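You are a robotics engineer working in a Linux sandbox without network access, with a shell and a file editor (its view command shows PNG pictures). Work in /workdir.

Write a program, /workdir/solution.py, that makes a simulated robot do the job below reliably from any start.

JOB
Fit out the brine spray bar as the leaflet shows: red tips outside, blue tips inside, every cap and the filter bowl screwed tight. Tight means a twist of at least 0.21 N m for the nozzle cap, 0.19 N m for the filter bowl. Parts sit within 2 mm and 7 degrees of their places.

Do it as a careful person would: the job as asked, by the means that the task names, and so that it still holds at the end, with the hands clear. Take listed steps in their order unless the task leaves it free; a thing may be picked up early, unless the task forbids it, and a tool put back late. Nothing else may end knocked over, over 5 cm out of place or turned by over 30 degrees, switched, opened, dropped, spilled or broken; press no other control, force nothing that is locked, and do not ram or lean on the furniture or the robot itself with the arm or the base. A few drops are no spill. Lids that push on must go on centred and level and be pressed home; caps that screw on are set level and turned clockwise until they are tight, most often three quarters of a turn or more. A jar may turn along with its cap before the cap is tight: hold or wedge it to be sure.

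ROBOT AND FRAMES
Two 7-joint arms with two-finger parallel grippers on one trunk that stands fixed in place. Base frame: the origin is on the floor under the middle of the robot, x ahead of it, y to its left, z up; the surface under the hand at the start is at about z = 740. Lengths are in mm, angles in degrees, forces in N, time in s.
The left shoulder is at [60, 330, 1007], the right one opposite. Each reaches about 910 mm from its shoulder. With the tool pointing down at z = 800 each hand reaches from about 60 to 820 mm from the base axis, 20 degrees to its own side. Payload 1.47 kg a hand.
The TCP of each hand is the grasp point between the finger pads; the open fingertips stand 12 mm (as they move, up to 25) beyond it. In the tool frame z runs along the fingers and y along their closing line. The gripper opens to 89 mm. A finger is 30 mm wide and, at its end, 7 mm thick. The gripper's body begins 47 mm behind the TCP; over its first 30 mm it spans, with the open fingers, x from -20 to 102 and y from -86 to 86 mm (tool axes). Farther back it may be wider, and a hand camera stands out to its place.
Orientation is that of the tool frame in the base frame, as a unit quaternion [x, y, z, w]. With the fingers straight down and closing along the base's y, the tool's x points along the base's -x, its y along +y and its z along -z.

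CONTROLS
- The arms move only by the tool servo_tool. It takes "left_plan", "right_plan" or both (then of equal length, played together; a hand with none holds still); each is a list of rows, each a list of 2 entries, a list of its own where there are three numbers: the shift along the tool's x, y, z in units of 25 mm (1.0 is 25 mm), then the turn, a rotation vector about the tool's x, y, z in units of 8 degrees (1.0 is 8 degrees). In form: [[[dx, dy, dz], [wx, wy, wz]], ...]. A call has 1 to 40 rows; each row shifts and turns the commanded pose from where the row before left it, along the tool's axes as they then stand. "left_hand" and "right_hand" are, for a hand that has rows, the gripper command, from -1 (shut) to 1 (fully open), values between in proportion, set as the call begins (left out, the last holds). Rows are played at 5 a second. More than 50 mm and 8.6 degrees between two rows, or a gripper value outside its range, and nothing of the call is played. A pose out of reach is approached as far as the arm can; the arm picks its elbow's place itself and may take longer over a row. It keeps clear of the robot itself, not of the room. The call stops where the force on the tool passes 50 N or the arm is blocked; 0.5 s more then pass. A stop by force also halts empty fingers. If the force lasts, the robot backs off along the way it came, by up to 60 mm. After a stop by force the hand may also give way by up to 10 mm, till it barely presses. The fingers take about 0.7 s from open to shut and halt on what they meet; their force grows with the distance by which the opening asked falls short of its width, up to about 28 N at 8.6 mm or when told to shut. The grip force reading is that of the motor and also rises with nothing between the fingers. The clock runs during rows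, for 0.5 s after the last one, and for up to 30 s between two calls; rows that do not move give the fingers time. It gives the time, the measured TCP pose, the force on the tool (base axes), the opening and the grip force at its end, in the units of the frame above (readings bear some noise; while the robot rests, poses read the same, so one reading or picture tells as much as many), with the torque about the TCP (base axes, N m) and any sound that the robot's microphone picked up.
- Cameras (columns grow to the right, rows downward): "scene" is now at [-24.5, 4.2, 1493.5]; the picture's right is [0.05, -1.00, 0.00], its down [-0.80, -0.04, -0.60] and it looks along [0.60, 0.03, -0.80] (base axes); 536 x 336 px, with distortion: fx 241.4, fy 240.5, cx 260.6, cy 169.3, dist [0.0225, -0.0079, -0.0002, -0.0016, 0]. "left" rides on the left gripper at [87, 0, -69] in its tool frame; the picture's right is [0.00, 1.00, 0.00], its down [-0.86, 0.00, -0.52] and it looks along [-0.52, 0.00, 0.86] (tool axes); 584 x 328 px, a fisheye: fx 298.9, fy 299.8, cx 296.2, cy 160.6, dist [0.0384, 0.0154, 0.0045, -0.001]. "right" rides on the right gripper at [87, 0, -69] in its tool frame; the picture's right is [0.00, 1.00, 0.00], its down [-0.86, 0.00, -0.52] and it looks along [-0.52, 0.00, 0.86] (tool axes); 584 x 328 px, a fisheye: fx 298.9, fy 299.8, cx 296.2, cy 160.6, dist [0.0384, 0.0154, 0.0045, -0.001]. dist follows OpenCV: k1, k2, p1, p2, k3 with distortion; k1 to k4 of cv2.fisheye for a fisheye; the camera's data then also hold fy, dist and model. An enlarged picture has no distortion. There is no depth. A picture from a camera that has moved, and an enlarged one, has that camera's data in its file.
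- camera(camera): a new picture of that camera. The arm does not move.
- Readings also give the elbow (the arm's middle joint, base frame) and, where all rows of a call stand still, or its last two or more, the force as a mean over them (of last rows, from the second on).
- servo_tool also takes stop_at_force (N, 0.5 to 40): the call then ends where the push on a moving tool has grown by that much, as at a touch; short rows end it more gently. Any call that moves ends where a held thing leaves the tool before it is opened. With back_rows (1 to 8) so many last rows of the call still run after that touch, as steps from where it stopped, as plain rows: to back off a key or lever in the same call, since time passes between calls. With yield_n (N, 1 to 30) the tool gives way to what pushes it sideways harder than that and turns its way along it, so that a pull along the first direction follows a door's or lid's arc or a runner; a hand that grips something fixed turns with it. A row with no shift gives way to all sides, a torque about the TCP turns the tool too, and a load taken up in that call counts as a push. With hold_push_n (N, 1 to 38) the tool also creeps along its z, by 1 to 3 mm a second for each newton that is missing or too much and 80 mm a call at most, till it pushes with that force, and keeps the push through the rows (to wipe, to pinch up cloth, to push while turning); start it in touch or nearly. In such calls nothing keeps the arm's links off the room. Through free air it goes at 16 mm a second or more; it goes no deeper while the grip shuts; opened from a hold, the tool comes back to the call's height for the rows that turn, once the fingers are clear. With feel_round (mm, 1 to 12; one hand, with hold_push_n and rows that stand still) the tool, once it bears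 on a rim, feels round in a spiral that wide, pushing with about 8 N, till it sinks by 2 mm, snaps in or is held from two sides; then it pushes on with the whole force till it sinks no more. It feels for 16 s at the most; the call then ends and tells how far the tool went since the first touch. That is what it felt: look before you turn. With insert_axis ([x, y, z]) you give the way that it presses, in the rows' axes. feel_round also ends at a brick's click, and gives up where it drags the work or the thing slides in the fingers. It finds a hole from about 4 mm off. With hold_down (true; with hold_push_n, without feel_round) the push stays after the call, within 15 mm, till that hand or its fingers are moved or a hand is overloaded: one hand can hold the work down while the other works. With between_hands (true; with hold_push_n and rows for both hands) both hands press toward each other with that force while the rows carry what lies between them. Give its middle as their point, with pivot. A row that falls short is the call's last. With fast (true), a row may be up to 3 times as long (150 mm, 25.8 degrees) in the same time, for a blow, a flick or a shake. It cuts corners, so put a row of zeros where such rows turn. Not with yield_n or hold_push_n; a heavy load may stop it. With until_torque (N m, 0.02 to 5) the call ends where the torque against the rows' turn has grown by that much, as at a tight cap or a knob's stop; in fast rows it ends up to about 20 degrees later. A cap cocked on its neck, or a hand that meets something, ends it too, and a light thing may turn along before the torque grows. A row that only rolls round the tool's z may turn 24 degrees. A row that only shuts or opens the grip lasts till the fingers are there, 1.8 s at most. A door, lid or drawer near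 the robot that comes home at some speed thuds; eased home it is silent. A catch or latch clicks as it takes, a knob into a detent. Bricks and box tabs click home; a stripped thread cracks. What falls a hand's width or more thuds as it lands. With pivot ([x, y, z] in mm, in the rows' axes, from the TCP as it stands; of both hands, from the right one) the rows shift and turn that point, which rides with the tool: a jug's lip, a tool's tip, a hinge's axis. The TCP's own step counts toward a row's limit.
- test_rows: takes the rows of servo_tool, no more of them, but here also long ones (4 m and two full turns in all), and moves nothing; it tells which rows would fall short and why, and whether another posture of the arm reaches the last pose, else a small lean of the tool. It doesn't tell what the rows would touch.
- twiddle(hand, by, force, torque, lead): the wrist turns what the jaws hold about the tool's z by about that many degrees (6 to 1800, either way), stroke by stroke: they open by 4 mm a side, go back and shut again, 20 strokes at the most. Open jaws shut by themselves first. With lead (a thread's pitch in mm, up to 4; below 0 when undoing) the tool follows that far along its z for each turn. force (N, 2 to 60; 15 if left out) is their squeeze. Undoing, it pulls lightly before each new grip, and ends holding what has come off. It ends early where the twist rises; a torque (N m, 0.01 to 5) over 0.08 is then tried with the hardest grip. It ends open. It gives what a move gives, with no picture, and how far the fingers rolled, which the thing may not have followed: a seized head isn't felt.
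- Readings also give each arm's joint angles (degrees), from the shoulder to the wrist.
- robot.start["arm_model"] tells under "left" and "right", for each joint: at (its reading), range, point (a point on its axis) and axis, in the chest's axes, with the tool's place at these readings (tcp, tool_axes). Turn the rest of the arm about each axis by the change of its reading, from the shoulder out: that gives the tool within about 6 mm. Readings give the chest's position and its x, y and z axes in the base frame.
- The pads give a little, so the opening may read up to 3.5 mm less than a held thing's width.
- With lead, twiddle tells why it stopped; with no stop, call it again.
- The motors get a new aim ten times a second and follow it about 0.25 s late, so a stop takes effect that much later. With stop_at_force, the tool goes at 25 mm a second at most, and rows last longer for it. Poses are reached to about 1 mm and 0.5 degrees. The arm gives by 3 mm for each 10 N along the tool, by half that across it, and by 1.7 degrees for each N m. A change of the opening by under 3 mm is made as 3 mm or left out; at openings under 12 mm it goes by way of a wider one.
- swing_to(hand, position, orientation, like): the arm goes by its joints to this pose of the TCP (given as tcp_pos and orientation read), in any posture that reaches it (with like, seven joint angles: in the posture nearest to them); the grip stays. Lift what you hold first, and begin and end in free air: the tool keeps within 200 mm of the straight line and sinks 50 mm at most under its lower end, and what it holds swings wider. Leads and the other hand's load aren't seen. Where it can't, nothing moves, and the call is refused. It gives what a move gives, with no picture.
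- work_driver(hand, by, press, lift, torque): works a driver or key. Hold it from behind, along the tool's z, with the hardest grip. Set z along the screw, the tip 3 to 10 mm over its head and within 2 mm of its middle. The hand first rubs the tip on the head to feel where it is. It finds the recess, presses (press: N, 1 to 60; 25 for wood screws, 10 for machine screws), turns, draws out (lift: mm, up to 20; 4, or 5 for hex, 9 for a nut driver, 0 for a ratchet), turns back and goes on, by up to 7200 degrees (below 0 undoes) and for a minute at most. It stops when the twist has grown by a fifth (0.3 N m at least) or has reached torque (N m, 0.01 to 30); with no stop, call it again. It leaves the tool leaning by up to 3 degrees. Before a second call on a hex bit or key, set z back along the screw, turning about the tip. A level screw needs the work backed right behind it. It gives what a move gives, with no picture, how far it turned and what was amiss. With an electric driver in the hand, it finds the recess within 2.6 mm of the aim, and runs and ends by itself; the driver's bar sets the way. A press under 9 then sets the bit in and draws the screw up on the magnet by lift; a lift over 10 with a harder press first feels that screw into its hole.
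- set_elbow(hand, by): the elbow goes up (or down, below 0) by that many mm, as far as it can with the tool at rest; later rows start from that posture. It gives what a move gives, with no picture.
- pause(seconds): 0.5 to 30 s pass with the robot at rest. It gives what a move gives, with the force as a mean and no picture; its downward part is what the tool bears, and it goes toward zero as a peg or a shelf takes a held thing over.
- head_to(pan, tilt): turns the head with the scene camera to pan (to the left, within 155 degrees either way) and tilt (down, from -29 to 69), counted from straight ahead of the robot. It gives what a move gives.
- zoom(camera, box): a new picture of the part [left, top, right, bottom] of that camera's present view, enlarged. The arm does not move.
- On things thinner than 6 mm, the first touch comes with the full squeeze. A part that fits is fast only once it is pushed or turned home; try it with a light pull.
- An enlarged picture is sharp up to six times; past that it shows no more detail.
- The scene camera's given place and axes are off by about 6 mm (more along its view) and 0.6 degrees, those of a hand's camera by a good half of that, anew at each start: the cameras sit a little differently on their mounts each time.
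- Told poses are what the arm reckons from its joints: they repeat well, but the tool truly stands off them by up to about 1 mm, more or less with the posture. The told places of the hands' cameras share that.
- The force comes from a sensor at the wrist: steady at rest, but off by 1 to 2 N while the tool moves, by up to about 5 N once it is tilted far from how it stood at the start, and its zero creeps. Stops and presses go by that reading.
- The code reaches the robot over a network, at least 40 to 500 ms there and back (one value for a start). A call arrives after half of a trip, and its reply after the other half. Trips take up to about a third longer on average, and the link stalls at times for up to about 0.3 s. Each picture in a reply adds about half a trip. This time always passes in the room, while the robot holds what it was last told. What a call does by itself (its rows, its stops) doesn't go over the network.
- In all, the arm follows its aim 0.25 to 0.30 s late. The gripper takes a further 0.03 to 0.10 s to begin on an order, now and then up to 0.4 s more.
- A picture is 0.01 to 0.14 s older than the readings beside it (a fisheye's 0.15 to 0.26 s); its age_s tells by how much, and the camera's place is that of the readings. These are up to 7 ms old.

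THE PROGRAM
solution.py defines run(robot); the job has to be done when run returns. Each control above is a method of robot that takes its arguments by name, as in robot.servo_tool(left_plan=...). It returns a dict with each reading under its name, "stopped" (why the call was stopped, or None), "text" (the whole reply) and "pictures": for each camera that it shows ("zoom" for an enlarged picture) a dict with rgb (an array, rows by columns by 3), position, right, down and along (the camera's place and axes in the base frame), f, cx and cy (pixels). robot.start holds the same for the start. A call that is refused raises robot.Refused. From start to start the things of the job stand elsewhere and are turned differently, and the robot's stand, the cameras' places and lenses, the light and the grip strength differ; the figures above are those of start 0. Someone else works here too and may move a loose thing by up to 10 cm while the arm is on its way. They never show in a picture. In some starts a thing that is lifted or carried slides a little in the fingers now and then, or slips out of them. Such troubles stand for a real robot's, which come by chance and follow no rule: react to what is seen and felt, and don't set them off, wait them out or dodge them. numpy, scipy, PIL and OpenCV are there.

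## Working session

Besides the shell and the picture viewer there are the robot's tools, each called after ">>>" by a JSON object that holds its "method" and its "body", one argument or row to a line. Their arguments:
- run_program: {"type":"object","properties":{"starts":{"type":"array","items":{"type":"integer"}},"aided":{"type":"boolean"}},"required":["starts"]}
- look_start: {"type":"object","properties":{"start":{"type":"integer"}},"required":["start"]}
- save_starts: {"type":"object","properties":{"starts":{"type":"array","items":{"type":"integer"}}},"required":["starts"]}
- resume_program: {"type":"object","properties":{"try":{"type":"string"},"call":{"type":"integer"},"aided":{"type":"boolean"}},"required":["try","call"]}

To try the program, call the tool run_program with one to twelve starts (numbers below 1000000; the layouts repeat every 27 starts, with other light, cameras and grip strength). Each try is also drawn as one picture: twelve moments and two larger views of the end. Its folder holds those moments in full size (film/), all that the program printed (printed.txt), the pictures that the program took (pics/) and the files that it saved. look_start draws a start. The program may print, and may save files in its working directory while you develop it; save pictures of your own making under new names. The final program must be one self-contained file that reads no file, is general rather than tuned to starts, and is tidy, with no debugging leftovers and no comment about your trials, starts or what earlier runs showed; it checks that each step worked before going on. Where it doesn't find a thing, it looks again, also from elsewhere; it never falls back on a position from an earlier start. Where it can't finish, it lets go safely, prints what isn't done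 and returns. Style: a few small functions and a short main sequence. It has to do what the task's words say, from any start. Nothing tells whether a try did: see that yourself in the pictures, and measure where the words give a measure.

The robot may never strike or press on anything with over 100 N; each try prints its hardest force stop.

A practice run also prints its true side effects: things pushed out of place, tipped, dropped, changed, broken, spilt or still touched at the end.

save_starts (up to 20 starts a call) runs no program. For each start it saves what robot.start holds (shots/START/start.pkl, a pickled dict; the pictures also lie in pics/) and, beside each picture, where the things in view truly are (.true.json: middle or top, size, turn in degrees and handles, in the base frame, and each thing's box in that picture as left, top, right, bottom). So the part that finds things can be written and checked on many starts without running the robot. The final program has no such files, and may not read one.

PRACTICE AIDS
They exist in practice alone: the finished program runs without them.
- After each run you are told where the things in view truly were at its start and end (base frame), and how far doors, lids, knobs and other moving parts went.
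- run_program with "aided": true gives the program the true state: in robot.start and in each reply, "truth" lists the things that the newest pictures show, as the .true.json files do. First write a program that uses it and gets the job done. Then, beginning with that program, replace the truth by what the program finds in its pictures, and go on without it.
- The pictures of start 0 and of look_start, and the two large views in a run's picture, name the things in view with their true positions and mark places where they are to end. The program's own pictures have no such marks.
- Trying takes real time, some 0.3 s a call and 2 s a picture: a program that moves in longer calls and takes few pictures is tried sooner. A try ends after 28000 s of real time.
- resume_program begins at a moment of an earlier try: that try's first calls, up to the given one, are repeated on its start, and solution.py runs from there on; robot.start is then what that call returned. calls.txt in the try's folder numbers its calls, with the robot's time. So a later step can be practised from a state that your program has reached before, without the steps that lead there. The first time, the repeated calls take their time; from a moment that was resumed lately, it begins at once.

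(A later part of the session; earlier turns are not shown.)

```bash
cd /workdir && cat dev/s3_hand.py; cat dev/s1_shapes.py
```

```text
# ---------------------------------------------------------------- the hands
# A pose is x, y, z, yaw, roll and lean. Without roll and lean the fingers point down; lean raises the camera.

HIGH = TABLE + 310   # the height at which a hand is over everything on the table
OPEN = 89.0          # between the open fingers
REACH = 646.0        # from the shoulder to the wrist


def tool_axes(pose):
    return Rotation.from_euler('ZXY', pose[3:] + [0, 0, 180], degrees=True).as_matrix()


def shifted(pose, shift):
    return np.append(pose[:3] + shift, pose[3:])


def fingertip(width):
    """How far the fingertips stand beyond the TCP."""
    return np.sqrt(55 ** 2 - (width / 2 - 9) ** 2) - 29.9


def hand_boxes(width):
    """The fingers, the gripper's body, the camera and the wrist, in the tool's axes."""
    tip, inner = fingertip(width), width / 2
    finger = (15, 7.5, 38, 0), (9, 14, 38, 9), (16, 22, 55, 36), (16, 38, 75, 50), (9, 53, 95, 60)
    return ([(-x, x, side * inner, side * (inner + y), tip - top, tip - bottom)
             for x, y, top, bottom in finger for side in (-1, 1)]
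            + [(-21, 21, -50, 50, -75, -47), (-40, 40, -52, 52, -160, -72), (-57, 104, -25, 25, -115, -73),
               (70, 104, -20, 20, -90, -47), (-45, 45, -45, 45, -290, -160)])


@lru_cache(maxsize=None)
def hand_points(width):
    """Points on the hand's surface, dense at the fingers."""
    clouds = []
    for number, box in enumerate(hand_boxes(width)):
        gap = 5 if number < 4 else 10 if box[5] > -50 else 18
        lines = [np.linspace(a, b, int(abs(b - a) / gap) + 2) for a, b in zip(box[::2], box[1::2])]
        grid = np.stack(np.meshgrid(*lines), -1).reshape(-1, 3)
        clouds.append(grid[((grid == box[::2]) | (grid == box[1::2])).any(1)])
    return np.vstack(clouds)


def rows_along(poses):
    """The rows of servo_tool that lead from each pose to the next."""
    frames = [tool_axes(pose) for pose in poses]
    return [[((b - a)[:3] @ frame / 25).tolist(),
             (Rotation.from_matrix(frame.T @ after).as_rotvec(degrees=True) / 8).tolist()]
            for a, b, frame, after in zip(poses, poses[1:], frames, frames[1:])]


class Hand:
    """One arm with its gripper and camera, the part that it holds, and the nozzles' seats as it has measured them."""

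    def __init__(self, robot, side):
        start = robot.start
        self.robot, self.side, self.sign = robot, side, 1 if side == 'left' else -1
        self.shoulder = start['chest position'] + start['arm_model'][side]['point'][0] @ np.array(start['chest axes'])
        self.rest = raised(self.shoulder + 330 * heading(start['head pan, tilt'][0] + 55 * self.sign), HIGH)
        self.mount, self.held, self.seats, self.parked = np.zeros(6), None, {}, False
        self.read(start)
        camera, axes = start['pictures'][side], tool_axes(self.pose)
        self.eye = (camera['position'] - self.pose[:3]) @ axes
        self.eye_axes = np.array([camera[name] for name in ('right', 'down', 'along')]) @ axes
        self.f, self.centre = camera['f'], np.array([camera['cx'], camera['cy']])
        self.size, self.tints = np.array(camera['rgb'].shape[1::-1]), [TABLE_TONES]
        table_tones(tones(camera['rgb']), self.tints)

    def read(self, reply, aim=None):
        """Takes in the readings. The commanded pose is kept, since the arm stops a little short of it."""
        position = np.array(reply[self.side + '_tcp_pos'])
        angles = Rotation.from_quat(reply[self.side + '_orientation']).as_euler('ZXY', degrees=True) - [0, 0, 180]
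        self.joints = reply[self.side + '_joint angles']
        near = np.array([self.azimuth(position) + 180 + self.sign * self.joints[6], 0, 0])
        self.pose = np.append(position, near + wrapped(angles - near))
        play = np.repeat([0.8, 0.25], 3) * (not reply.get('stopped'))
        self.aim = self.pose if aim is None else np.clip(aim, self.pose - play, self.pose + play)
        self.width, self.twist = reply[self.side + '_width'], reply[self.side + '_torque'][2]

    def azimuth(self, point):
        return bearing(point[:3] - self.shoulder)

    def yaws(self, point, along):
        """The yaws that the wrist can take over a point, in steps from a direction."""
        return along + np.round(self.azimuth(point) - along, -1) + np.arange(20, 341, 10)

    def stretch(self, pose):
        """How far the wrist is from the shoulder, and how far it is rolled."""
        x, y, z = (pose[:3] - self.shoulder) @ tool_axes(pose) - [0, 0, 247]
        return np.hypot(np.hypot(x, y) - 76, z), abs(np.degrees(np.arctan2(y, x)))

    def strain(self, pose):
        """Zero within easy reach, growing toward the arm's limits and infinite beyond them."""
        stretch, roll = self.stretch(pose)
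        if not 130 < stretch < REACH or roll > 161:
            return np.inf
        across = -self.sign * self.azimuth(pose)
        return max(stretch - 605, 230 - stretch, 0) / 15 + max(roll - 130, 0) / 30 + max(across - 40, 0) / 2

    def strain_over(self, point):
        return self.strain(np.array([*point[:2], TABLE + 110, self.azimuth(point) + 180, 0, 0]))

    def within_reach(self, pose, spare=0):
        """Draws a pose in that would straighten the arm, since the elbow does not come back from there."""
        return shifted(pose, -heading(self.azimuth(pose)) * max(self.stretch(pose)[0] + spare - REACH, 0))

    def route(self, poses, step=45.0, turn=7.5):
        """Poses in even steps through the given ones, on arcs round the shoulder."""
        way = [poses[0]]
        for a, b in zip(poses, poses[1:]):
            angles = self.azimuth(a), self.azimuth(b)
            radii = apart(a[:3], self.shoulder), apart(b[:3], self.shoulder)
            length = np.linalg.norm([np.radians(angles[1] - angles[0]) * max(radii), radii[1] - radii[0], (b - a)[2]])
            count = int(max(length / step, np.linalg.norm((b - a)[3:]) / turn)) + 1
            steps = np.linspace([*angles[:1], *radii[:1], *a[2:]], [*angles[1:], *radii[1:], *b[2:]], count + 1)
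            way += [np.append((self.shoulder + heading(s[0]) * s[1])[:2], s[2:]) for s in steps[1:]]
        return way

    def can_follow(self, poses):
        rows = rows_along(self.route([self.aim, *poses], 200, 40))[:40]
        try:
            return 'hand would fall short' not in self.robot.test_rows(**{self.side + '_plan': rows})['text']
        except self.robot.Refused:
            return False

    def move(self, *poses, step=45.0, turn=7.5, rest=2, **options):
        """Goes through poses. Tells whether it was stopped."""
        way = [self.aim, *map(self.within_reach, self.route([self.aim, *poses], step, turn)[1:])]
        rows = rows_along(way + [way[-1]] * rest)
        for first in range(0, len(rows), 40):
            reply = self.robot.servo_tool(**{self.side + '_plan': rows[first:first + 40]}, **options)
            if reply['stopped']:
                break
        self.read(reply, way[-1])
        self.parked = False
        if self.held and self.width < self.held.kind.thinnest - 4:
            name, self.held = self.held.kind.name, None
            raise Trouble(f'the {name} slipped out of the fingers')
        return bool(reply['stopped'])

    def go(self, *poses):
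        """Goes through free air."""
        if self.move(*poses) or np.linalg.norm(self.pose - self.within_reach(poses[-1])) > 10:
            if self.joints[5] < 0:
                self.move(shifted(self.aim, 60 * UP))
                self.unfold()
            raise Trouble(f'the {self.side} hand did not get to where it was sent')

    def unfold(self):
        """Swings the arm to its rest in the plain posture, for when the shoulder or the wrist has wound round."""
        azimuth = self.azimuth(self.rest)
        turn = Rotation.from_matrix(tool_axes(np.append(self.rest, [azimuth + 180, 0, 0])))
        self.read(self.robot.swing_to(hand=self.side, position=self.rest.tolist(), orientation=turn.as_quat().tolist(),
                                      like=[-self.sign * azimuth, -34, 0, 130, 0, 80, 0]))

    def feel(self, pose, step=5.0, force=4):
        """Goes gently toward a pose. Tells whether it touched something."""
        return self.move(pose, step=step, rest=0, stop_at_force=force)

    def settle(self, pose):
        """Comes down on a pose exactly. The joints move in notches, so the readings on the way are averaged."""
        for count in range(1, 5):
            if self.feel(shifted(pose, (4 - count) * UP)):
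                return True
            self.aim = self.aim + (self.pose - self.aim) / count

    def raise_elbow(self):
        """Undoes the twist that the forearm gathers as the elbow sinks."""
        if abs(self.joints[4]) > 30:
            self.read(self.robot.set_elbow(hand=self.side, by=200), self.aim)

    def grip(self, width):
        self.move(**{self.side + '_hand': 2 * min(width / OPEN, 1) - 1})

    def carried(self, pose):
        """The held part as it stands with the hand at a pose."""
        return self.held.moved(tool_axes(pose), pose[:3])

    def hold(self, part):
        axes = tool_axes(self.pose)
        self.held = part.moved(axes.T, -self.pose[:3] @ axes)

    def look(self, point=None, radius=None):
        """An enlarged picture of a radius round a point, or else a wide one."""
        axes, middle, half = tool_axes(self.pose), self.centre, 210
        if point is not None:
            x, y, z = self.eye_axes @ ((point - self.pose[:3]) @ axes - self.eye)
            middle = middle + self.f * np.arctan2(np.hypot(x, y), z) * unit(np.array([x, y]) + 1e-9)
            half = np.clip(self.f * np.arctan(radius / np.linalg.norm([x, y, z])), 50, 160)
            middle = np.clip(middle, half, self.size - half)
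        box = np.clip([middle - half, middle + half], 0, self.size).astype(int).ravel().tolist()
        picture = self.robot.zoom(camera=self.side, box=box)['pictures']['zoom']
        place = self.pose[:3] + self.eye_axes @ self.eye @ [picture[name] for name in ('right', 'down', 'along')]
        fingers = corners(hand_boxes(self.width)[:11]) @ axes.T + self.pose[:3]
        return View(dict(picture, position=place), self.mount, self.tints, fingers)

"""Fits out the brine spray bar: strainers, red tips, blue tips, caps, filter screen, filter bowl.

Lengths are in mm and angles in degrees, in the base frame unless a comment says otherwise.
"""
import heapq
from collections import Counter
from dataclasses import dataclass, replace
from functools import lru_cache
from itertools import chain, product

import cv2
import numpy as np
from scipy.ndimage import gaussian_filter1d, maximum_filter1d
from scipy.optimize import least_squares
from scipy.spatial.transform import Rotation

TABLE = 740.0
UP = np.array([0.0, 0.0, 1.0])


class Trouble(Exception):
    """A step did not work out."""


# ---------------------------------------------------------------- shapes

def unit(vector):
    return vector / np.linalg.norm(vector, axis=-1, keepdims=True)


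def heading(degrees):
    angle = np.radians(degrees)
    return np.stack([np.cos(angle), np.sin(angle), 0 * angle], -1)


def bearing(vector):
    return np.degrees(np.arctan2(vector[..., 1], vector[..., 0]))


def spun(vector):
    """The rotation matrix of a rotation vector in degrees."""
    return Rotation.from_rotvec(vector, degrees=True).as_matrix()


def apart(a, b):
    """The level distance between points."""
    return np.linalg.norm((a - b)[..., :2], axis=-1)


def wrapped(degrees):
    return (degrees + 180) % 360 - 180


def raised(point, z):
    return np.array([point[0], point[1], z])


def corners(boxes):
    """The eight corners of each box (x0, x1, y0, y1, z0, z1)."""
    return np.array([[(x, y, z) for x in b[0:2] for y in b[2:4] for z in b[4:6]] for b in boxes], float)


COLOURED, GREY, HOLLOW = 1, 2, 3


@dataclass(frozen=True)
class Kind:
    """A part as it stands when fitted. Heights count from its foot; mouth, seat and home from the table."""
    name: str
    colour: str
    pieces: tuple           # cone pieces: lower radius, lower height, upper radius, upper height, surface
    disc: tuple             # radius and surface of the disc on its top
    lying: tuple = ()       # on its side: height of its middle over the table and slope of its axis
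    holds: tuple = ()       # standing: heights that the pads may hold, and how far the fingertips pass them
    side_holds: tuple = ()  # the same for it on its side
    rights: float = 0       # the tilt from which it drops onto its foot
    topples: float = 30     # the slope of its axis from which it drops onto its side
    mouth: float = 0        # where its foot is when it meets the bar, ...
    seat: float = 0         # ... when the fingers let go, ...
    home: float = 0         # ... and at the end
    proud: float = 1.5      # how much too high it may look in its place
    pitch: float = 0        # of its thread
    screw_hold: tuple = ()  # the hold for turning it

    @property
    def length(self):
        return self.pieces[-1][3]

    @property
    def radius(self):
        return max(max(piece[0], piece[2]) for piece in self.pieces)

    @property
    def thinnest(self):
        return min(self.length, *(2 * piece[0] for piece in self.pieces))

    def width(self, height):
        return 2 * max(np.interp(height, p[1:4:2], p[0:4:2], 0, 0) for p in self.pieces)


STRAINER = Kind('strainer', 'yellow',
                pieces=((4.7, 0, 5, 2.2, COLOURED), (5, 2.2, 5, 25.6, GREY), (7.5, 25.6, 7.5, 28, COLOURED)),
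                disc=(3.5, GREY), lying=(6.4, 5), holds=((27, 7),), side_holds=((27, 4.5),),
                mouth=76, seat=62, home=48, proud=2.5)
RED_TIP = Kind('red tip', 'red',
               pieces=((7.1, 0, 7.5, 2.4, COLOURED), (6, 2.4, 6, 16, COLOURED), (6, 16, 5, 18, COLOURED)),
               disc=(3, GREY), lying=(6.7, -6), holds=((12, 5),), side_holds=((13, 4),),
               rights=25, mouth=78, seat=76, home=76)
BLUE_TIP = replace(RED_TIP, name='blue tip', colour='blue')
CAP = Kind('cap', 'yellow',
           pieces=((15.7, 0, 15.7, 13, COLOURED), (15, 13, 15, 16, COLOURED)),
           disc=(6.5, HOLLOW), lying=(15.8, 0), holds=((10, 7),), side_holds=((8, 7),),
           rights=30, topples=15, mouth=80, seat=71, home=66, proud=3.5, pitch=2, screw_hold=(10, 17))
SCREEN = Kind('filter screen', 'green',
              pieces=((12.5, 0, 12.5, 4, COLOURED), (12, 4, 12, 56, GREY), (12.5, 56, 12.5, 60, COLOURED)),
              disc=(9.5, HOLLOW), lying=(12.5, 0), holds=((42, 16), (52, 12)), side_holds=((38, 10), (20, 4)),
              mouth=62, seat=52, home=52, proud=2.5)
BOWL = Kind('filter bowl', 'grey',
            pieces=((26.7, 0, 26.7, 16, COLOURED), (25.3, 16, 22.3, 66, COLOURED), (22.3, 66, 18, 68, COLOURED)),
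            disc=(1, COLOURED), lying=(25.4, -4), holds=((11, 7),), side_holds=((44, 17), (34, 5), (9, 10)),
            mouth=66, seat=60.5, home=52, proud=4, pitch=2.5, screw_hold=(11, 7))
KINDS = (STRAINER, RED_TIP, BLUE_TIP, CAP, SCREEN, BOWL)
BORE = Kind('bore of a nozzle', 'shade', pieces=((8.08, 0, 8.08, 0.01, COLOURED),), disc=(1, COLOURED))

# Fixed things as boxes in their own frames: x along the thing, z over the table. Boxes with a square foot are round.
HEAD, NOZZLES, CLAMPS, RIM, RIM_RADIUS = 0, (95, 175, 255, 335), (52, 215, 373), 78, 10.7
BAR = ([(-55, -27, -6, 6, 27, 41), (27, 385, -12.5, 12.5, 21, 47), (380, 396, -15, 15, 19, 49),
        (-27, 27, -27, 27, 0, 50), (-22, 22, -22, 22, 50, 63)]
       + [box for x in NOZZLES for box in ((x - 13, x + 13, -17, 17, 17, 51), (x - 11, x + 11, -11, 11, 51, RIM))]
       + [box for x in CLAMPS for box in ((x - 7, x + 7, -18, 18, 0, 52), (x - 9, x + 9, -42, 42, 0, 6))])
BLOCK = [(-91, 91, -23, 23, 0, 19)]
LEAFLET = [(-215, 215, z / 2 - 3, 200, z, z + 15 + 15 * (z > 45)) for z in (0, 15, 30, 45, *range(60, 270, 30))]


@dataclass
class Fixture:
    """A fixed thing, as it stands on the table."""
    boxes: list
    origin: np.ndarray
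    yaw: float

    def world(self, points):
        return self.origin + np.asarray(points, float) @ spun(self.yaw * UP).T

    def columns(self):
        """The room that it takes, seen from above: x, y, yaw, half length, half width, radius and top."""
        for x0, x1, y0, y1, _, z1 in self.boxes:
            x, y, top = self.world([(x0 + x1) / 2, (y0 + y1) / 2, z1])
            length, width = (x1 - x0) / 2, (y1 - y0) / 2
            yield (x, y, 0, 0, 0, width, top) if length == width else (x, y, self.yaw, length, width, 0, top)


@dataclass(eq=False)
class Part:
    """A part of a kind in a pose. Its axis runs from its foot to its top; the score is how well it was seen."""
    kind: Kind
    middle: np.ndarray
    axis: np.ndarray
    score: float = 0.0

    def at(self, height):
        return self.middle + self.axis * (height - self.kind.length / 2)

    @property
    def tilt(self):
        return np.degrees(np.arccos(np.clip(self.axis[2], -1, 1)))

    @property
    def aloft(self):
        return self.middle[2] > TABLE + 45

    def moved(self, turn, shift):
        return replace(self, middle=turn @ self.middle + shift, axis=turn @ self.axis)

    def ring(self, radius, height, count=48):
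        across = unit(np.cross(self.axis, [0.6, 0.64, 0.48]))
        spokes = heading(np.arange(count) * 360 / count)[:, :2] @ [across, np.cross(self.axis, across)]
        return self.at(height) + radius * spokes

    def hull(self):
        return np.vstack([self.ring(r, h, 16) for p in self.kind.pieces for r, h in (p[0:2], p[2:4])])

    def columns(self):
        radius, length, top = self.kind.radius, self.kind.length / 2, self.hull()[:, 2].max()
        shape = (length, radius, 0) if 30 < self.tilt < 150 else (length * np.hypot(*self.axis[:2]), 0, radius)
        yield (*self.middle[:2], bearing(self.axis), *shape, top)


def standing(kind, foot):
    return Part(kind, foot + UP * kind.length / 2, UP)


def rest_poses(kind, place):
    """The ways in which a part can rest on the table."""
    height, slope = kind.lying
    upright = standing(kind, raised(place, TABLE))
    axes = heading(np.arange(0, 360, 15)) * np.cos(np.radians(slope)) + UP * np.sin(np.radians(slope))
    flipped = [] if kind is SCREEN else [replace(upright, axis=-UP)]
    return [upright] + flipped + [Part(kind, raised(place, TABLE + height), axis) for axis in axes]
```

```bash
cd /workdir && W=180 dev/lg 041_start70 470 620 | head -70; python3 dev/resume.py 041_start70 591 | tail -c 200; sed -n 585,596p runs/041_start70/calls.txt | cut -c1-150
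```

```text
 470 956 stopped: in row 17 (left hand): the torque grew by the amount asked; the com 
 470 956 move -> True at [699.8 44.7 824.1 171.1 0. -0.1] w31.7 F[0.8, -1.2, 0.1] Tz-0.11 q[18, 59, 12, 52, -11, 70, 19] e1114 
 474 963 stopped: in row 4 (left hand): the torque grew by the amount asked; the comm 
 474 963 move -> True at [700. 44.6 823.9 168.9 0. -0.2] w31.7 F[0.6, 0.7, 0.3] Tz-0.07 q[18, 59, 12, 52, -11, 71, 17] e1114 
 478 969 stopped: in row 4 (left hand): the torque grew by the amount asked; the comm 
 478 969 move -> True at [700. 44.5 823.5 168.2 -0.1 -0.1] w31.7 F[1.1, -0.1, 0.0] Tz-0.16 q[18, 59, 12, 51, -11, 71, 16] e1114 
 481 972 refine V481 <cap [700.03, 44.32, 814.0] t0.0 b0 s0.00> -> <cap [699.99, 44.51, 814.25] t2.0 b-113 s0.93> 
 481 972 inspect left cap 175 -> True 
 481 972 <screw -> True 
 481 972 > work (fit, cap, 255)
 483 982 park left -> None at [213. 619.6 1050.7 254.5 -0.3 -0. ] w40.3 F[-0.1, 0.6, 0.2] Tz0.0 q[-39, -31, -18, 131, -10, 80, 22] e1283 
 484 982 choose_grasp <cap [840.11, -146.45, 748.0] t0.0 b139 s1.00> 255 -> (G[right [839.1 -146.6 769.8 189.8 0. 30. ] rel177 (43, 31) held[-10. 0. 19.4] c9], Goal[[699.1 -34.5] 2
 485 984 > look_at right [839.1 -146.6 769.8 189.8 0. 30. ] <cap [840.11, -146.45, 748.0] t0.0 b139 s1.00>
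 487 990 detect V487 -> (<cap [839.2, -146.6, 748.0] t0.0 b66 s1.00>) 
 487 990 <look_at -> <cap [839.2, -146.6, 748.0] t0.0 b66 s1.00> 
 488 990 choose_grasp <cap [839.2, -146.6, 748.0] t0.0 b66 s1.00> 255 -> (G[right [838.2 -146.8 769.8 189.8 0. 30. ] rel177 (43, 31) held[-10. 0. 19.4] c8], Goal[[699.1 -34.5] 255 
 488 990 > take G[right [838.2 -146.8 769.8 189.8 0. 30. ] rel177 (43, 31) held[-10. 0. 19.4] c8]
 494 1003 refine V494 <cap [839.2, -146.6, 748.0] t0.0 b66 s1.00> -> <cap [839.2, -146.6, 748.0] t0.0 b66 s0.00> 
 494 1003 likeness -> 0.00 
 494 1003 ! take Trouble('the cap is not between the fingers')
 494 1003 ! work Trouble('the cap is not between the fingers')
 494 1003 PRINT Mishap: the cap is not between the fingers.
 494 1003 > recover 
 496 1011 park right -> None at [281.4 -573.9 1051. 128.6 0.1 0.3] w42.8 F[-0.2, -0.8, 0.0] Tz-0.01 q[-30, -31, -14, 131, -7, 79, 11] e1285 
 499 1018 refine V499 <cap [699.14, -34.5, 819.0] t0.0 b0 s0.00> -> <cap [699.14, -34.5, 819.0] t0.0 b0 s0.00> 
 499 1018 refine V499 <cap [699.14, -34.5, 814.0] t0.0 b0 s0.00> -> <cap [699.14, -34.5, 814.0] t0.0 b0 s0.00> 
 501 1024 refine V501 <cap [699.14, -34.5, 819.0] t0.0 b0 s0.00> -> <cap [699.14, -34.5, 819.0] t0.0 b0 s0.00> 
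 501 1024 refine V501 <cap [699.14, -34.5, 814.0] t0.0 b0 s0.00> -> <cap [699.09, -34.67, 810.06] t4.2 b53 s0.00> 
 501 1024 refine V501 <cap [699.14, -34.5, 819.0] t0.0 b0 s0.00> -> <cap [697.53, -39.32, 813.0] t3.3 b-13 s0.27> 
 501 1024 inspect right cap 255 -> False (1.2s)
 503 1027 refine V503 <blue tip [699.14, -34.5, 825.0] t0.0 b0 s0.00> -> <blue tip [698.97, -35.05, 825.05] t1.2 b-47 s1.00> 
 503 1027 inspect right blue tip 255 -> True 
 506 1033 refine V506 <red tip [699.41, -114.96, 825.0] t0.0 b0 s0.00> -> <red tip [699.16, -114.97, 825.92] t1.4 b61 s1.00> 
 506 1033 inspect right red tip 335 -> True 
 506 1033 > take_stock 
 508 1041 park right -> None at [281.3 -574.6 1050.9 192.4 0.4 0.1] w45.7 F[-0.1, -0.7, 0.2] Tz0.0 q[-33, -30, -12, 131, -6, 79, -54] e1286 
 516 1059 park left -> None at [214.6 622.5 1050.6 241.8 -0.2 -0. ] w0.0 F[0.0, 0.7, -0.1] Tz-0.01 q[-37, -31, -19, 130, -10, 80, 10] e1283 
 522 1070 place_fixture -> None 
 522 1070 place_fixture -> F[[591.4 220.7] 90.0] 
 522 1070 detect V511 -> (<filter screen [655.94, 53.2, 770.0] t0.0 b104 s0.65>, <filter bowl [671.32, 291.18, 765.4] t94.0 b68 s0.90>) 
 522 1070 detect V514 -> (<filter screen [654.95, 53.45, 770.0] t0.0 b-137 s0.67>, <filter bowl [669.46, 290.93, 765.4] t94.0 b71 s0.85>) 
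 522 1070 detect V519 -> (<cap [594.44, -200.38, 748.0] t0.0 b63 s0.97>, <filter screen [671.59, 32.41, 752.5] t90.0 b124 s0.53>) 
 522 1070 detect V522 -> (<cap [593.84, -199.79, 748.0] t0.0 b-0 s0.96>, <filter screen [652.92, 54.97, 770.0] t0.0 b-76 s0.78>) 
 522 1070 <take_stock -> None 
 522 1070 > work (fit, cap, 255)
 523 1070 choose_grasp <cap [593.84, -199.79, 748.0] t0.0 b-0 s0.96> 255 -> (G[right [596. -199.4 768.6 189.8 0. 12. ] rel176 (43, 31) held[-6.4 -0. 19.7] c2], Goal[[699.1 -34.5] 2
 524 1075 > look_at right [596. -199.4 768.6 189.8 0. 12. ] <cap [593.84, -199.79, 748.0] t0.0 b-0 s0.96>
 526 1078 detect V526 -> (<cap [594.57, -200.57, 748.0] t0.0 b7 s0.99>) 
 526 1078 <look_at -> <cap [594.57, -200.57, 748.0] t0.0 b7 s0.99> 
 527 1078 choose_grasp <cap [594.57, -200.57, 748.0] t0.0 b7 s0.99> 255 -> (G[right [596.7 -200.2 768.6 189.8 0. 12. ] rel176 (43, 31) held[-6.4 -0. 19.7] c2], Goal[[699.1 -34.5] 2
 527 1078 > take G[right [596.7 -200.2 768.6 189.8 0. 12. ] rel176 (43, 31) held[-6.4 -0. 19.7] c2]
 533 1091 refine V533 <cap [594.57, -200.57, 748.0] t0.0 b7 s0.99> -> <cap [594.76, -201.0, 748.01] t0.0 b-4 s0.94> 
 533 1091 refine V533 <cap [594.76, -201.0, 748.01] t0.0 b-4 s0.94> -> <cap [594.84, -201.09, 748.12] t0.0 b-10 s0.90> 
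 537 1095 settle [596.9 -200.6 768.6 189.8 0. 12. ] -> None at [597. -200.4 768.7 189.8 0.3 12.4] w43.2 F[-0.3, -0.4, 0.4] Tz0.0 q[2, 28, 11, 121, -16, 20, 16] e1243 
 538 1097 grip 0 -> None w32.0 gf27.6 
 540 1100 > insert right (43, 31) Goal[[699.1 -34.5] 255 0.0]
 543 1107 refine V543 <cap [699.44, -34.39, 862.21] t0.1 b21 s0.94> -> <cap [699.46, -34.16, 862.25] t0.1 b59 s0.96> 
 543 1107 examine_load -> None <cap [-6.64, -0.11, 19.89] t167.6 b-0 s0.96>[0.215, -0.001, -0.977] 
 545 1111 feel [700.4 -32.7 855.9 240. -0.1 12.4] -> False at [700.6 -32.8 855.2 240.1 -0.1 12.2] w32.0 F[-0.5, -0.5, 0.4] Tz-0.02 q[5, 50, 28, 70, -17, 54, -29] e1160 
 549 1115 settle [700.4 -32.7 851.9 240. -0.1 12.4] -> None at [700.5 -32.7 852.3 240.1 0. 12.5] w32.0 F[-0.2, -0.6, 0.4] Tz-0.01 q[5, 50, 28, 70, -17, 54, -29] e1160 
 550 1118 feel [700.4 -32.7 837.9 240. -0.1 12.4] -> False at [700.4 -33. 839.7 240. 0. 12.4] w32.0 F[-1.9, -1.1, 3.3] Tz-0.04 q[5, 51, 28, 71, -17, 52, -29] e1156 
 553 1121 refine V553 <cap [699.14, -34.5, 819.0] t0.0 b0 s0.00> -> <cap [699.21, -34.47, 819.23] t1.7 b23 s0.94> 
 553 1121 inspect right cap 255 -> True 
 553 1121 > work (tighten, cap, 255)
 553 1121 > screw cap 255
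 557 1130 elbow [12, 62, 35, 42, -30, 82, -120] e1107 -> at [698.7 -34.8 878.2 334.5 0.2 0.2] w40.0 F[-0.4, -0.5, 0.1] Tz-0.01 q[12, 62, 35, 42, -30, 82, -120] e1107
 558 1133 feel [699.1 -34.5 828.7 334.8 0. 0. ] -> False at [699.2 -34.9 827.6 334.5 0.2 0.2] w40.0 F[-0.4, -0.4, 0.3] Tz-0.01 q[10, 63, 34, 49, -31, 75, -119] e1099 
 561 1144 move -> False at [699.4 -35. 826.4 74.8 -0.1 0.1] w31.7 F[-1.7, -3.2, 0.4] Tz0.02 q[28, 60, -8, 49, 7, 71, 127] e1110 
 565 1163 move -> False at [699.6 -34.8 826.7 74.5 0.1 0.1] w31.7 F[-0.7, -3.3, 0.1] Tz0.01 q[28, 60, -7, 49, 6, 72, 128] e1109 
 569 1182 move -> False at [699.4 -34.9 826.7 74.5 -0.2 -0. ] w31.7 F[-1.9, -2.2, 5.6] Tz0.0 q[28, 59, -6, 50, 5, 71, 128] e1112 
CompletedProcess(args=['dev/build.sh', 'dev/xr.py '], returncode=0, stdout='1667 solution.py\n', stderr='')
585 1218.7 s servo_tool
586 1222.3 s servo_tool
587 1222.6 s zoom
588 1225.2 s servo_tool
589 1225.5 s zoom
590 1228.5 s servo_tool
591 1228.8 s zoom
592 1231.8 s servo_tool
593 1237.3 s servo_tool
594 1238.7 s servo_tool
595 1244.4 s servo_tool
596 1244.6 s zoom
```

```bash
cd /workdir && W=200 dev/lg 041_start70 588 700 "refine|inspect" | head -40
```

```text
 589 1225 detect V589 -> () 
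 591 1228 detect V591 -> (<cap [891.47, -215.48, 748.0] t0.0 b125 s0.99>) 
 591 1228 choose_grasp <cap [891.47, -215.48, 748.0] t0.0 b125 s0.99> 335 -> None 
 591 1228 choose_drag <cap [891.47, -215.48, 748.0] t0.0 b125 s0.99> -> None 
 591 1228 ! work Trouble('no way was found to take the cap')
 591 1228 PRINT Mishap: no way was found to take the cap.
 591 1228 > recover 
 593 1237 park right -> None at [281.2 -575.9 1049.3 210. -0.2 0.1] w40.3 F[-0.7, -0.5, 0.4] Tz-0.02 q[-51, -29, 2, 130, 1, 79, -79] e1289 
 600 1253 > take_stock 
 602 1260 park right -> None at [281.2 -574.5 1049.7 102. -0.3 -0.2] w44.3 F[-0.6, -0.6, 0.1] Tz-0.02 q[-27, -31, -16, 130, -8, 79, 38] e1285 
 610 1278 park left -> None at [215.5 622.7 1050.4 361.8 0.2 0.1] w0.0 F[0.1, 1.2, 0.5] Tz-0.02 q[-37, -31, -19, 130, -10, 80, 130] e1283 
 616 1289 place_fixture -> F[[859.9 157.2] -100.4] 
 616 1289 place_fixture -> F[[589.9 217.7] 90.0] 
 616 1289 detect V605 -> (<cap [895.87, -220.18, 748.0] t0.0 b-103 s0.90>, <filter screen [656.41, 50.76, 770.0] t0.0 b121 s0.53>, <filter bowl [672.07, 288.17, 765.4] t94.0 b74 s0.90>) 
 616 1289 detect V608 -> (<filter screen [654.96, 52.28, 770.0] t0.0 b176 s0.70>, <filter bowl [670.44, 289.54, 765.4] t94.0 b70 s0.99>) 
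 616 1289 detect V613 -> (<cap [893.19, -216.57, 748.0] t0.0 b167 s0.98>, <filter screen [653.86, 52.55, 770.0] t0.0 b163 s0.70>, <filter bowl [669.67, 290.76, 765.4] t94.0 b69 s0.73>) 
 616 1289 detect V616 -> (<filter screen [652.75, 51.51, 770.0] t0.0 b-93 s0.62>) 
 616 1289 <take_stock -> None 
 616 1289 > work (fit, cap, 335)
 616 1289 choose_grasp <cap [893.19, -216.57, 748.0] t0.0 b167 s0.98> 335 -> None (1.2s)
 616 1289 choose_drag <cap [893.19, -216.57, 748.0] t0.0 b167 s0.98> -> None 
 616 1289 ! work Trouble('no way was found to take the cap')
 616 1289 PRINT Mishap: no way was found to take the cap.
 616 1289 > recover 
 618 1299 park right -> None at [281.3 -575.6 1049.7 11.9 -0. -0.3] w0.0 F[-0.3, -0.5, 0.1] Tz-0.01 q[-32, -30, -13, 131, -6, 79, 127] e1286 
 625 1317 > take_stock 
 627 1324 park right -> None at [281. -574.4 1051. 42.3 0.1 -0. ] w45.4 F[-0.5, -0.6, -0.1] Tz-0.01 q[-14, -33, -26, 130, -14, 81, 104] e1278 
 635 1346 park left -> None at [215.4 622.6 1050.6 152. -0.3 -0.1] w0.0 F[-0.1, 0.9, 0.2] Tz-0.02 q[-30, -33, -25, 130, -14, 80, -76] e1279 
 641 1361 place_fixture -> F[[861.4 159.2] -100.9] 
 641 1361 place_fixture -> F[[591.4 219.2] 90.0] 
 641 1361 detect V630 -> (<filter bowl [671.51, 290.01, 765.4] t94.0 b71 s0.99>) 
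 641 1361 detect V633 -> (<filter bowl [670.41, 290.29, 765.4] t94.0 b70 s0.91>) 
 641 1361 detect V638 -> (<cap [890.75, -216.3, 748.0] t0.0 b148 s0.98>, <filter screen [652.71, 53.29, 770.0] t0.0 b-124 s0.85>) 
 641 1361 detect V641 -> (<cap [890.4, -215.31, 748.0] t0.0 b169 s1.00>) 
 641 1361 <take_stock -> None 
 641 1361 > work (fit, cap, 335)
 641 1361 choose_grasp <cap [890.4, -215.31, 748.0] t0.0 b169 s1.00> 335 -> None (1.3s)
 641 1361 choose_drag <cap [890.4, -215.31, 748.0] t0.0 b169 s1.00> -> None 
 641 1361 ! work Trouble('no way was found to take the cap')
 641 1361 PRINT Mishap: no way was found to take the cap.
```

>>> {"method": "resume_program", "body": {
  "try": "041_start70",
  "call": 591
}}

```text
start 70: the program ran to its end; ended at 2585 s after 953 calls; force stops 0; side effects: none; picture: runs/042_start70/film.png
truly, at the start (base frame, mm): tip strainer middle [690.0, 461.0, 754.0], turned -15.0 degrees; red spray tip middle [743.0, 262.0, 749.0], turned -177.0 degrees; tip strainer middle [749.0, 107.0, 754.0], turned 7.0 degrees; blue spray tip middle [628.0, -92.0, 749.0], turned -39.0 degrees; tip strainer middle [475.0, 55.0, 754.0], turned 60.0 degrees; blue spray tip middle [625.0, -298.0, 749.0], turned -49.0 degrees; tip strainer middle [763.0, 322.0, 754.0], turned 153.0 degrees; red spray tip middle [533.0, -153.0, 749.0], turned 98.0 degrees; filter screen middle [655.0, 53.0, 770.0], turned -29.0 degrees; nozzle cap middle [629.0, 527.0, 748.0], turned 17.0 degrees; nozzle cap middle [763.0, 386.0, 748.0], turned 54.0 degrees; nozzle cap middle [840.0, -147.0, 748.0], turned -178.0 degrees; nozzle cap middle [596.0, -201.0, 748.0], turned 93.0 degrees; filter bowl middle [671.0, 290.0, 765.0], turned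 70.0 degrees; strainer block middle [590.0, 220.0, 749.0], turned -90.0 degrees
truly, at the end (base frame, mm): red spray tip middle [700.0, 125.0, 825.0], turned 179.0 degrees; blue spray tip middle [700.0, 44.0, 825.0], turned -44.0 degrees; blue spray tip middle [700.0, -35.0, 825.0], turned -24.0 degrees; red spray tip middle [700.0, -116.0, 825.0], turned 108.0 degrees; filter screen middle [655.0, 53.0, 770.0], turned -29.0 degrees; nozzle cap middle [700.0, 125.0, 814.0], turned 126.0 degrees; nozzle cap middle [700.0, 45.0, 814.0], turned -104.0 degrees; nozzle cap middle [892.0, -216.0, 748.0], turned 179.0 degrees; nozzle cap middle [700.0, -35.0, 814.0], turned -38.0 degrees; filter bowl middle [671.0, 290.0, 765.0], turned 70.0 degrees
66  no way was found to take the cap.
127  no way was found to take the cap.
188  no way was found to take the cap.
249  no way was found to take the cap.
311  no way was found to take the cap.
373  no way was found to take the cap.
434  no way was found to take the cap.
496  no way was found to take the cap.
557  no way was found to take the cap.
620  no way was found to take the cap.
681  no way was found to take the cap.
742  no way was found to take the cap.
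804  no way was found to take the cap.
865  no way was found to take the cap.
926  no way was found to take the cap.
953 Not done: fit cap, tighten cap, stand up filter bowl, fit fi
```

```bash
cd /workdir && W=240 dev/lg 042_start70 0 70 "refine|inspect" | head -50; cat dev/t8.py
```

```text
 3 1230 > recover 
 5 1234 park left -> None at [214.8 621.6 1050.6 241.8 -0.2 -0. ] w0.0 F[0.1, 0.8, 0.4] Tz-0.01 q[-37, -31, -19, 130, -10, 80, 10] e1283 
 7 1241 park right -> None at [279.1 -573.2 1048.9 209.8 0.1 0.2] w40.3 F[-0.6, -0.8, 0.2] Tz-0.01 q[-51, -30, 2, 131, 1, 78, -79] e1287 
 14 1256 > take_stock 
 16 1264 park right -> None at [281.8 -575.6 1048.6 102.3 -0.2 -0.3] w44.3 F[-0.5, -0.6, 0.1] Tz-0.02 q[-28, -30, -16, 130, -8, 79, 38] e1285 
 24 1281 park left -> None at [214.3 620.9 1050.3 362.1 0.3 -0. ] w0.0 F[0.2, 1.0, 0.4] Tz-0.02 q[-37, -32, -19, 131, -10, 80, 130] e1282 
 30 1293 place_fixture -> F[[859.9 155.7] -99.9] 
 30 1293 place_fixture -> F[[589.9 217.7] 90.0] 
 30 1293 detect V19 -> (<cap [895.67, -219.87, 748.0] t0.0 b-104 s0.91>, <filter screen [656.23, 50.71, 770.0] t0.0 b94 s0.56>, <filter bowl [672.04, 288.24, 765.4] t94.0 b73 s0.89>) 
 30 1293 detect V22 -> (<filter screen [655.15, 52.24, 770.0] t0.0 b179 s0.66>, <filter bowl [670.52, 289.52, 765.4] t94.0 b70 s0.99>) 
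 30 1293 detect V27 -> (<cap [893.14, -216.55, 748.0] t0.0 b163 s0.99>, <filter screen [653.7, 52.28, 770.0] t0.0 b177 s0.69>, <filter bowl [669.45, 290.38, 765.4] t94.0 b69 s0.68>) 
 30 1293 detect V30 -> (<filter screen [652.76, 51.25, 770.0] t0.0 b-95 s0.65>) 
 30 1293 <take_stock -> None 
 30 1293 > work (fit, cap, 335)
 31 1293 test_rows: right hand would fall short: row 4, 5, 6, 7, 12, 13 (row 4: the arm is stretched; short by 55.0 mm and 23.0 degrees; another posture of the arm reaches the last pose)
 32 1293 test_rows: right hand would fall short: row 4, 5, 6, 7, 12, 13 (row 4: the arm is stretched; short by 52.0 mm and 25.0 degrees; another posture of the arm reaches the last pose)
 33 1293 test_rows: right hand would fall short: row 4, 5, 6, 7, 12, 13 (row 4: the arm is stretched; short by 50.0 mm and 26.0 degrees; another posture of the arm reaches the last pose)
 34 1293 test_rows: right hand would fall short: row 4, 5, 6, 7, 8, 13, 14 (row 4: the arm is stretched; short by 20.0 mm and 10.0 degrees; another posture of the arm reaches the last pose)
 35 1293 test_rows: right hand would fall short: row 4, 5, 6, 7, 8, 13, 14 (row 4: the arm is stretched; short by 16.0 mm and 9.0 degrees; another posture of the arm reaches the last pose)
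 36 1293 test_rows: right hand would fall short: row 4, 5, 6, 7, 8, 13, 14 (row 4: the arm is stretched; short by 13.0 mm and 7.0 degrees; another posture of the arm reaches the last pose)
 37 1293 test_rows: right hand would fall short: row 4, 5, 6, 7, 12, 13 (row 4: the arm is stretched; short by 55.0 mm and 23.0 degrees; another posture of the arm reaches the last pose)
 38 1293 test_rows: right hand would fall short: row 4, 5, 6, 7, 12, 13 (row 4: the arm is stretched; short by 52.0 mm and 25.0 degrees; another posture of the arm reaches the last pose)
 39 1293 test_rows: right hand would fall short: row 4, 5, 6, 7, 12, 13 (row 4: the arm is stretched; short by 50.0 mm and 26.0 degrees; another posture of the arm reaches the last pose)
 40 1293 test_rows: right hand would fall short: row 4, 5, 6, 7, 8, 13, 14 (row 4: the arm is stretched; short by 20.0 mm and 10.0 degrees; another posture of the arm reaches the last pose)
 41 1293 test_rows: right hand would fall short: row 4, 5, 6, 7, 8, 13, 14 (row 4: the arm is stretched; short by 16.0 mm and 9.0 degrees; another posture of the arm reaches the last pose)
 42 1293 test_rows: right hand would fall short: row 4, 5, 6, 7, 8, 13, 14 (row 4: the arm is stretched; short by 13.0 mm and 7.0 degrees; another posture of the arm reaches the last pose)
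 43 1293 test_rows: right hand would fall short: row 4, 5, 6, 7, 12, 13 (row 4: the arm is stretched; short by 55.0 mm and 23.0 degrees; another posture of the arm reaches the last pose)
 44 1293 test_rows: right hand would fall short: row 4, 5, 6, 7, 12, 13 (row 4: the arm is stretched; short by 52.0 mm and 25.0 degrees; another posture of the arm reaches the last pose)
 45 1293 test_rows: right hand would fall short: row 4, 5, 6, 7, 12, 13 (row 4: the arm is stretched; short by 50.0 mm and 26.0 degrees; another posture of the arm reaches the last pose)
 46 1293 test_rows: right hand would fall short: row 4, 5, 6, 7, 8, 13, 14 (row 4: the arm is stretched; short by 20.0 mm and 10.0 degrees; another posture of the arm reaches the last pose)
 47 1293 test_rows: right hand would fall short: row 4, 5, 6, 7, 8, 13, 14 (row 4: the arm is stretched; short by 16.0 mm and 9.0 degrees; another posture of the arm reaches the last pose)
 48 1293 test_rows: right hand would fall short: row 4, 5, 6, 7, 8, 13, 14 (row 4: the arm is stretched; short by 13.0 mm and 7.0 degrees; another posture of the arm reaches the last pose)
 49 1293 test_rows: right hand would fall short: row 4, 5, 6, 7, 12, 13 (row 4: the arm is stretched; short by 55.0 mm and 23.0 degrees; another posture of the arm reaches the last pose)
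 50 1293 test_rows: right hand would fall short: row 4, 5, 6, 7, 12, 13 (row 4: the arm is stretched; short by 52.0 mm and 25.0 degrees; another posture of the arm reaches the last pose)
 51 1293 test_rows: right hand would fall short: row 4, 5, 6, 7, 12, 13 (row 4: the arm is stretched; short by 50.0 mm and 26.0 degrees; another posture of the arm reaches the last pose)
 52 1293 test_rows: right hand would fall short: row 4, 5, 6, 7, 8, 13, 14 (row 4: the arm is stretched; short by 20.0 mm and 10.0 degrees; another posture of the arm reaches the last pose)
 53 1293 test_rows: right hand would fall short: row 4, 5, 6, 7, 8, 13, 14 (row 4: the arm is stretched; short by 16.0 mm and 9.0 degrees; another posture of the arm reaches the last pose)
 54 1293 test_rows: right hand would fall short: row 4, 5, 6, 7, 8, 13, 14 (row 4: the arm is stretched; short by 13.0 mm and 7.0 degrees; another posture of the arm reaches the last pose)
 55 1293 test_rows: right hand would fall short: row 4, 5, 6, 7, 12, 13 (row 4: the arm is stretched; short by 55.0 mm and 23.0 degrees; another posture of the arm reaches the last pose)
 56 1293 test_rows: right hand would fall short: row 4, 5, 6, 7, 12, 13 (row 4: the arm is stretched; short by 52.0 mm and 25.0 degrees; another posture of the arm reaches the last pose)
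 57 1293 test_rows: right hand would fall short: row 4, 5, 6, 7, 12, 13 (row 4: the arm is stretched; short by 50.0 mm and 26.0 degrees; another posture of the arm reaches the last pose)
 58 1293 test_rows: right hand would fall short: row 4, 5, 6, 7, 8, 13, 14 (row 4: the arm is stretched; short by 20.0 mm and 10.0 degrees; another posture of the arm reaches the last pose)
 59 1293 test_rows: right hand would fall short: row 4, 5, 6, 7, 8, 13, 14 (row 4: the arm is stretched; short by 16.0 mm and 9.0 degrees; another posture of the arm reaches the last pose)
 60 1293 test_rows: right hand would fall short: row 4, 5, 6, 7, 8, 13, 14 (row 4: the arm is stretched; short by 13.0 mm and 7.0 degrees; another posture of the arm reaches the last pose)
 61 1293 test_rows: right hand would fall short: row 4, 5, 6, 7, 12, 13 (row 4: the arm is stretched; short by 55.0 mm and 23.0 degrees; another posture of the arm reaches the last pose)
 62 1293 test_rows: right hand would fall short: row 4, 5, 6, 7, 12, 13 (row 4: the arm is stretched; short by 52.0 mm and 25.0 degrees; another posture of the arm reaches the last pose)
 63 1293 test_rows: right hand would fall short: row 4, 5, 6, 7, 12, 13 (row 4: the arm is stretched; short by 50.0 mm and 26.0 degrees; another posture of the arm reaches the last pose)
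 64 1293 test_rows: right hand would fall short: row 4, 5, 6, 7, 8, 13, 14 (row 4: the arm is stretched; short by 20.0 mm and 10.0 degrees; another posture of the arm reaches the last pose)
 65 1293 test_rows: right hand would fall short: row 4, 5, 6, 7, 8, 13, 14 (row 4: the arm is stretched; short by 16.0 mm and 9.0 degrees; another posture of the arm reaches the last pose)
 66 1293 test_rows: right hand would fall short: row 4, 5, 6, 7, 8, 13, 14 (row 4: the arm is stretched; short by 13.0 mm and 7.0 degrees; another posture of the arm reaches the last pose)
import sys; sys.path.insert(0,'dev')
from lib import *
from truths import things
class FV:
    def evidence(s,c): return np.ones((4,4),np.float32)
    def project(s,p): return np.ones(p.shape[:-1]+(2,))
class FR:
    Refused=KeyError
    def __init__(s,n): s.start=pickle.load(open(f'/workdir/shots/{n}/start.pkl','rb'))
    def test_rows(s,**k): return {'text':''}
def bench_of(n):
    b=Bench(FR(n)); T=things(n)+[dict(name='strainer block',centre=[0,0,0],yaw=0)]; blk=[t for t in T if t['name']=='strainer block'][0]; yaw=blk['yaw']; c=raised(blk['centre'],TABLE)
    if heading(yaw+90)@c<0: yaw+=180
    b.block=Fixture(BLOCK,c,yaw); b.bar=Fixture(BAR,c+110*heading(yaw+90),yaw); b.leaflet=Fixture(LEAFLET,b.bar.world([140,135+60*(n in (13,16)),0]),yaw); b.views=[FV()]
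    for t in T:
        if t['name'] in NAMES:
            k=NAMES[t['name']]; tl=np.radians(t['tilt']); b.loose.append(Part(k,np.array(t['centre']),heading(t['yaw']+BOWL_TURN)*np.sin(tl)+UP*np.cos(tl)))
    for h in b.hands:
        h.mount[:]=.01; h.seats={x:b.bar.world([x,0,0]) for x in NOZZLES if apart(b.bar.world([x,0,0]),h.shoulder)<728}; h.parked=True
    b.park=lambda h: setattr(h,'parked',True)
    return b
def restore(r,n):
    s=r.state(n); b=Bench(FR(r.start%27))
    for k in 'bar block leaflet loose'.split(): setattr(b,k,s[k])
    b.done={('fit',p.kind,round((p.middle-b.bar.origin)@heading(b.bar.yaw))) for p in s['fitted']}
    b.views=[FV()]; b.misses=list(s.get('misses',[]))
    for h,d in zip(b.hands,s['hands']):
        for k in 'mount seats pose aim width joints parked held'.split(): setattr(h,k,d[k])
    b.park=lambda h: setattr(h,'parked',True)
    return b
BOWL_TURN=0
if __name__=='__main__':
  for n in map(int,sys.argv[1:]):
    b=bench_of(n)
    if not b.block.origin[0]: print(n,'no block'); continue
    out=[]; t0=time.time()
    for verb,kind,place in STEPS:
        if verb=='tighten': continue
        ps=[p for p in b.loose if p.kind is kind]
        if not ps: continue
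        part=min(ps,key=lambda p:p.middle@heading(b.bar.yaw)); s=kind.name[:2]
        for _ in range(4):
            if place is None and part.tilt<1: break
            try: g,goal=choose_grasp(b,part,place)
            except TypeError:
                s+='!NO'+str(((part.middle-b.bar.origin)@spun(b.bar.yaw*UP))[:2].round()); break
            if g.pose[4:].any() or abs(g.held.middle[0])>1: s+=f'(r{g.pose[4]:.0f}l{g.pose[5]:.0f},x{g.held.middle[0]:.0f})'
            if g.total>12: s+=f'[{g.total:.0f}]'
            if goal.place is not None: break
            pose=setting(g.hand,g.held,g.widths,goal,b.columns(without=part))[1]; b.loose.remove(part); part=g.held.moved(tool_axes(pose),pose[:3])
            if part.tilt<45: part=standing(kind,raised(part.at(0),TABLE))
            else: part=Part(kind,raised(part.middle,TABLE+kind.lying[0]),heading(bearing(part.axis))*np.cos(np.radians(kind.lying[1]))+UP*np.sin(np.radians(kind.lying[1])))
            b.loose.append(part); s+='>' if part.tilt<1 else '_'
        out.append(s)
        if place is not None: b.loose.remove(part); b.done.add((verb,kind,place))
    print(n,' '.join(out),f'{time.time()-t0:.0f}s',flush=True)
```

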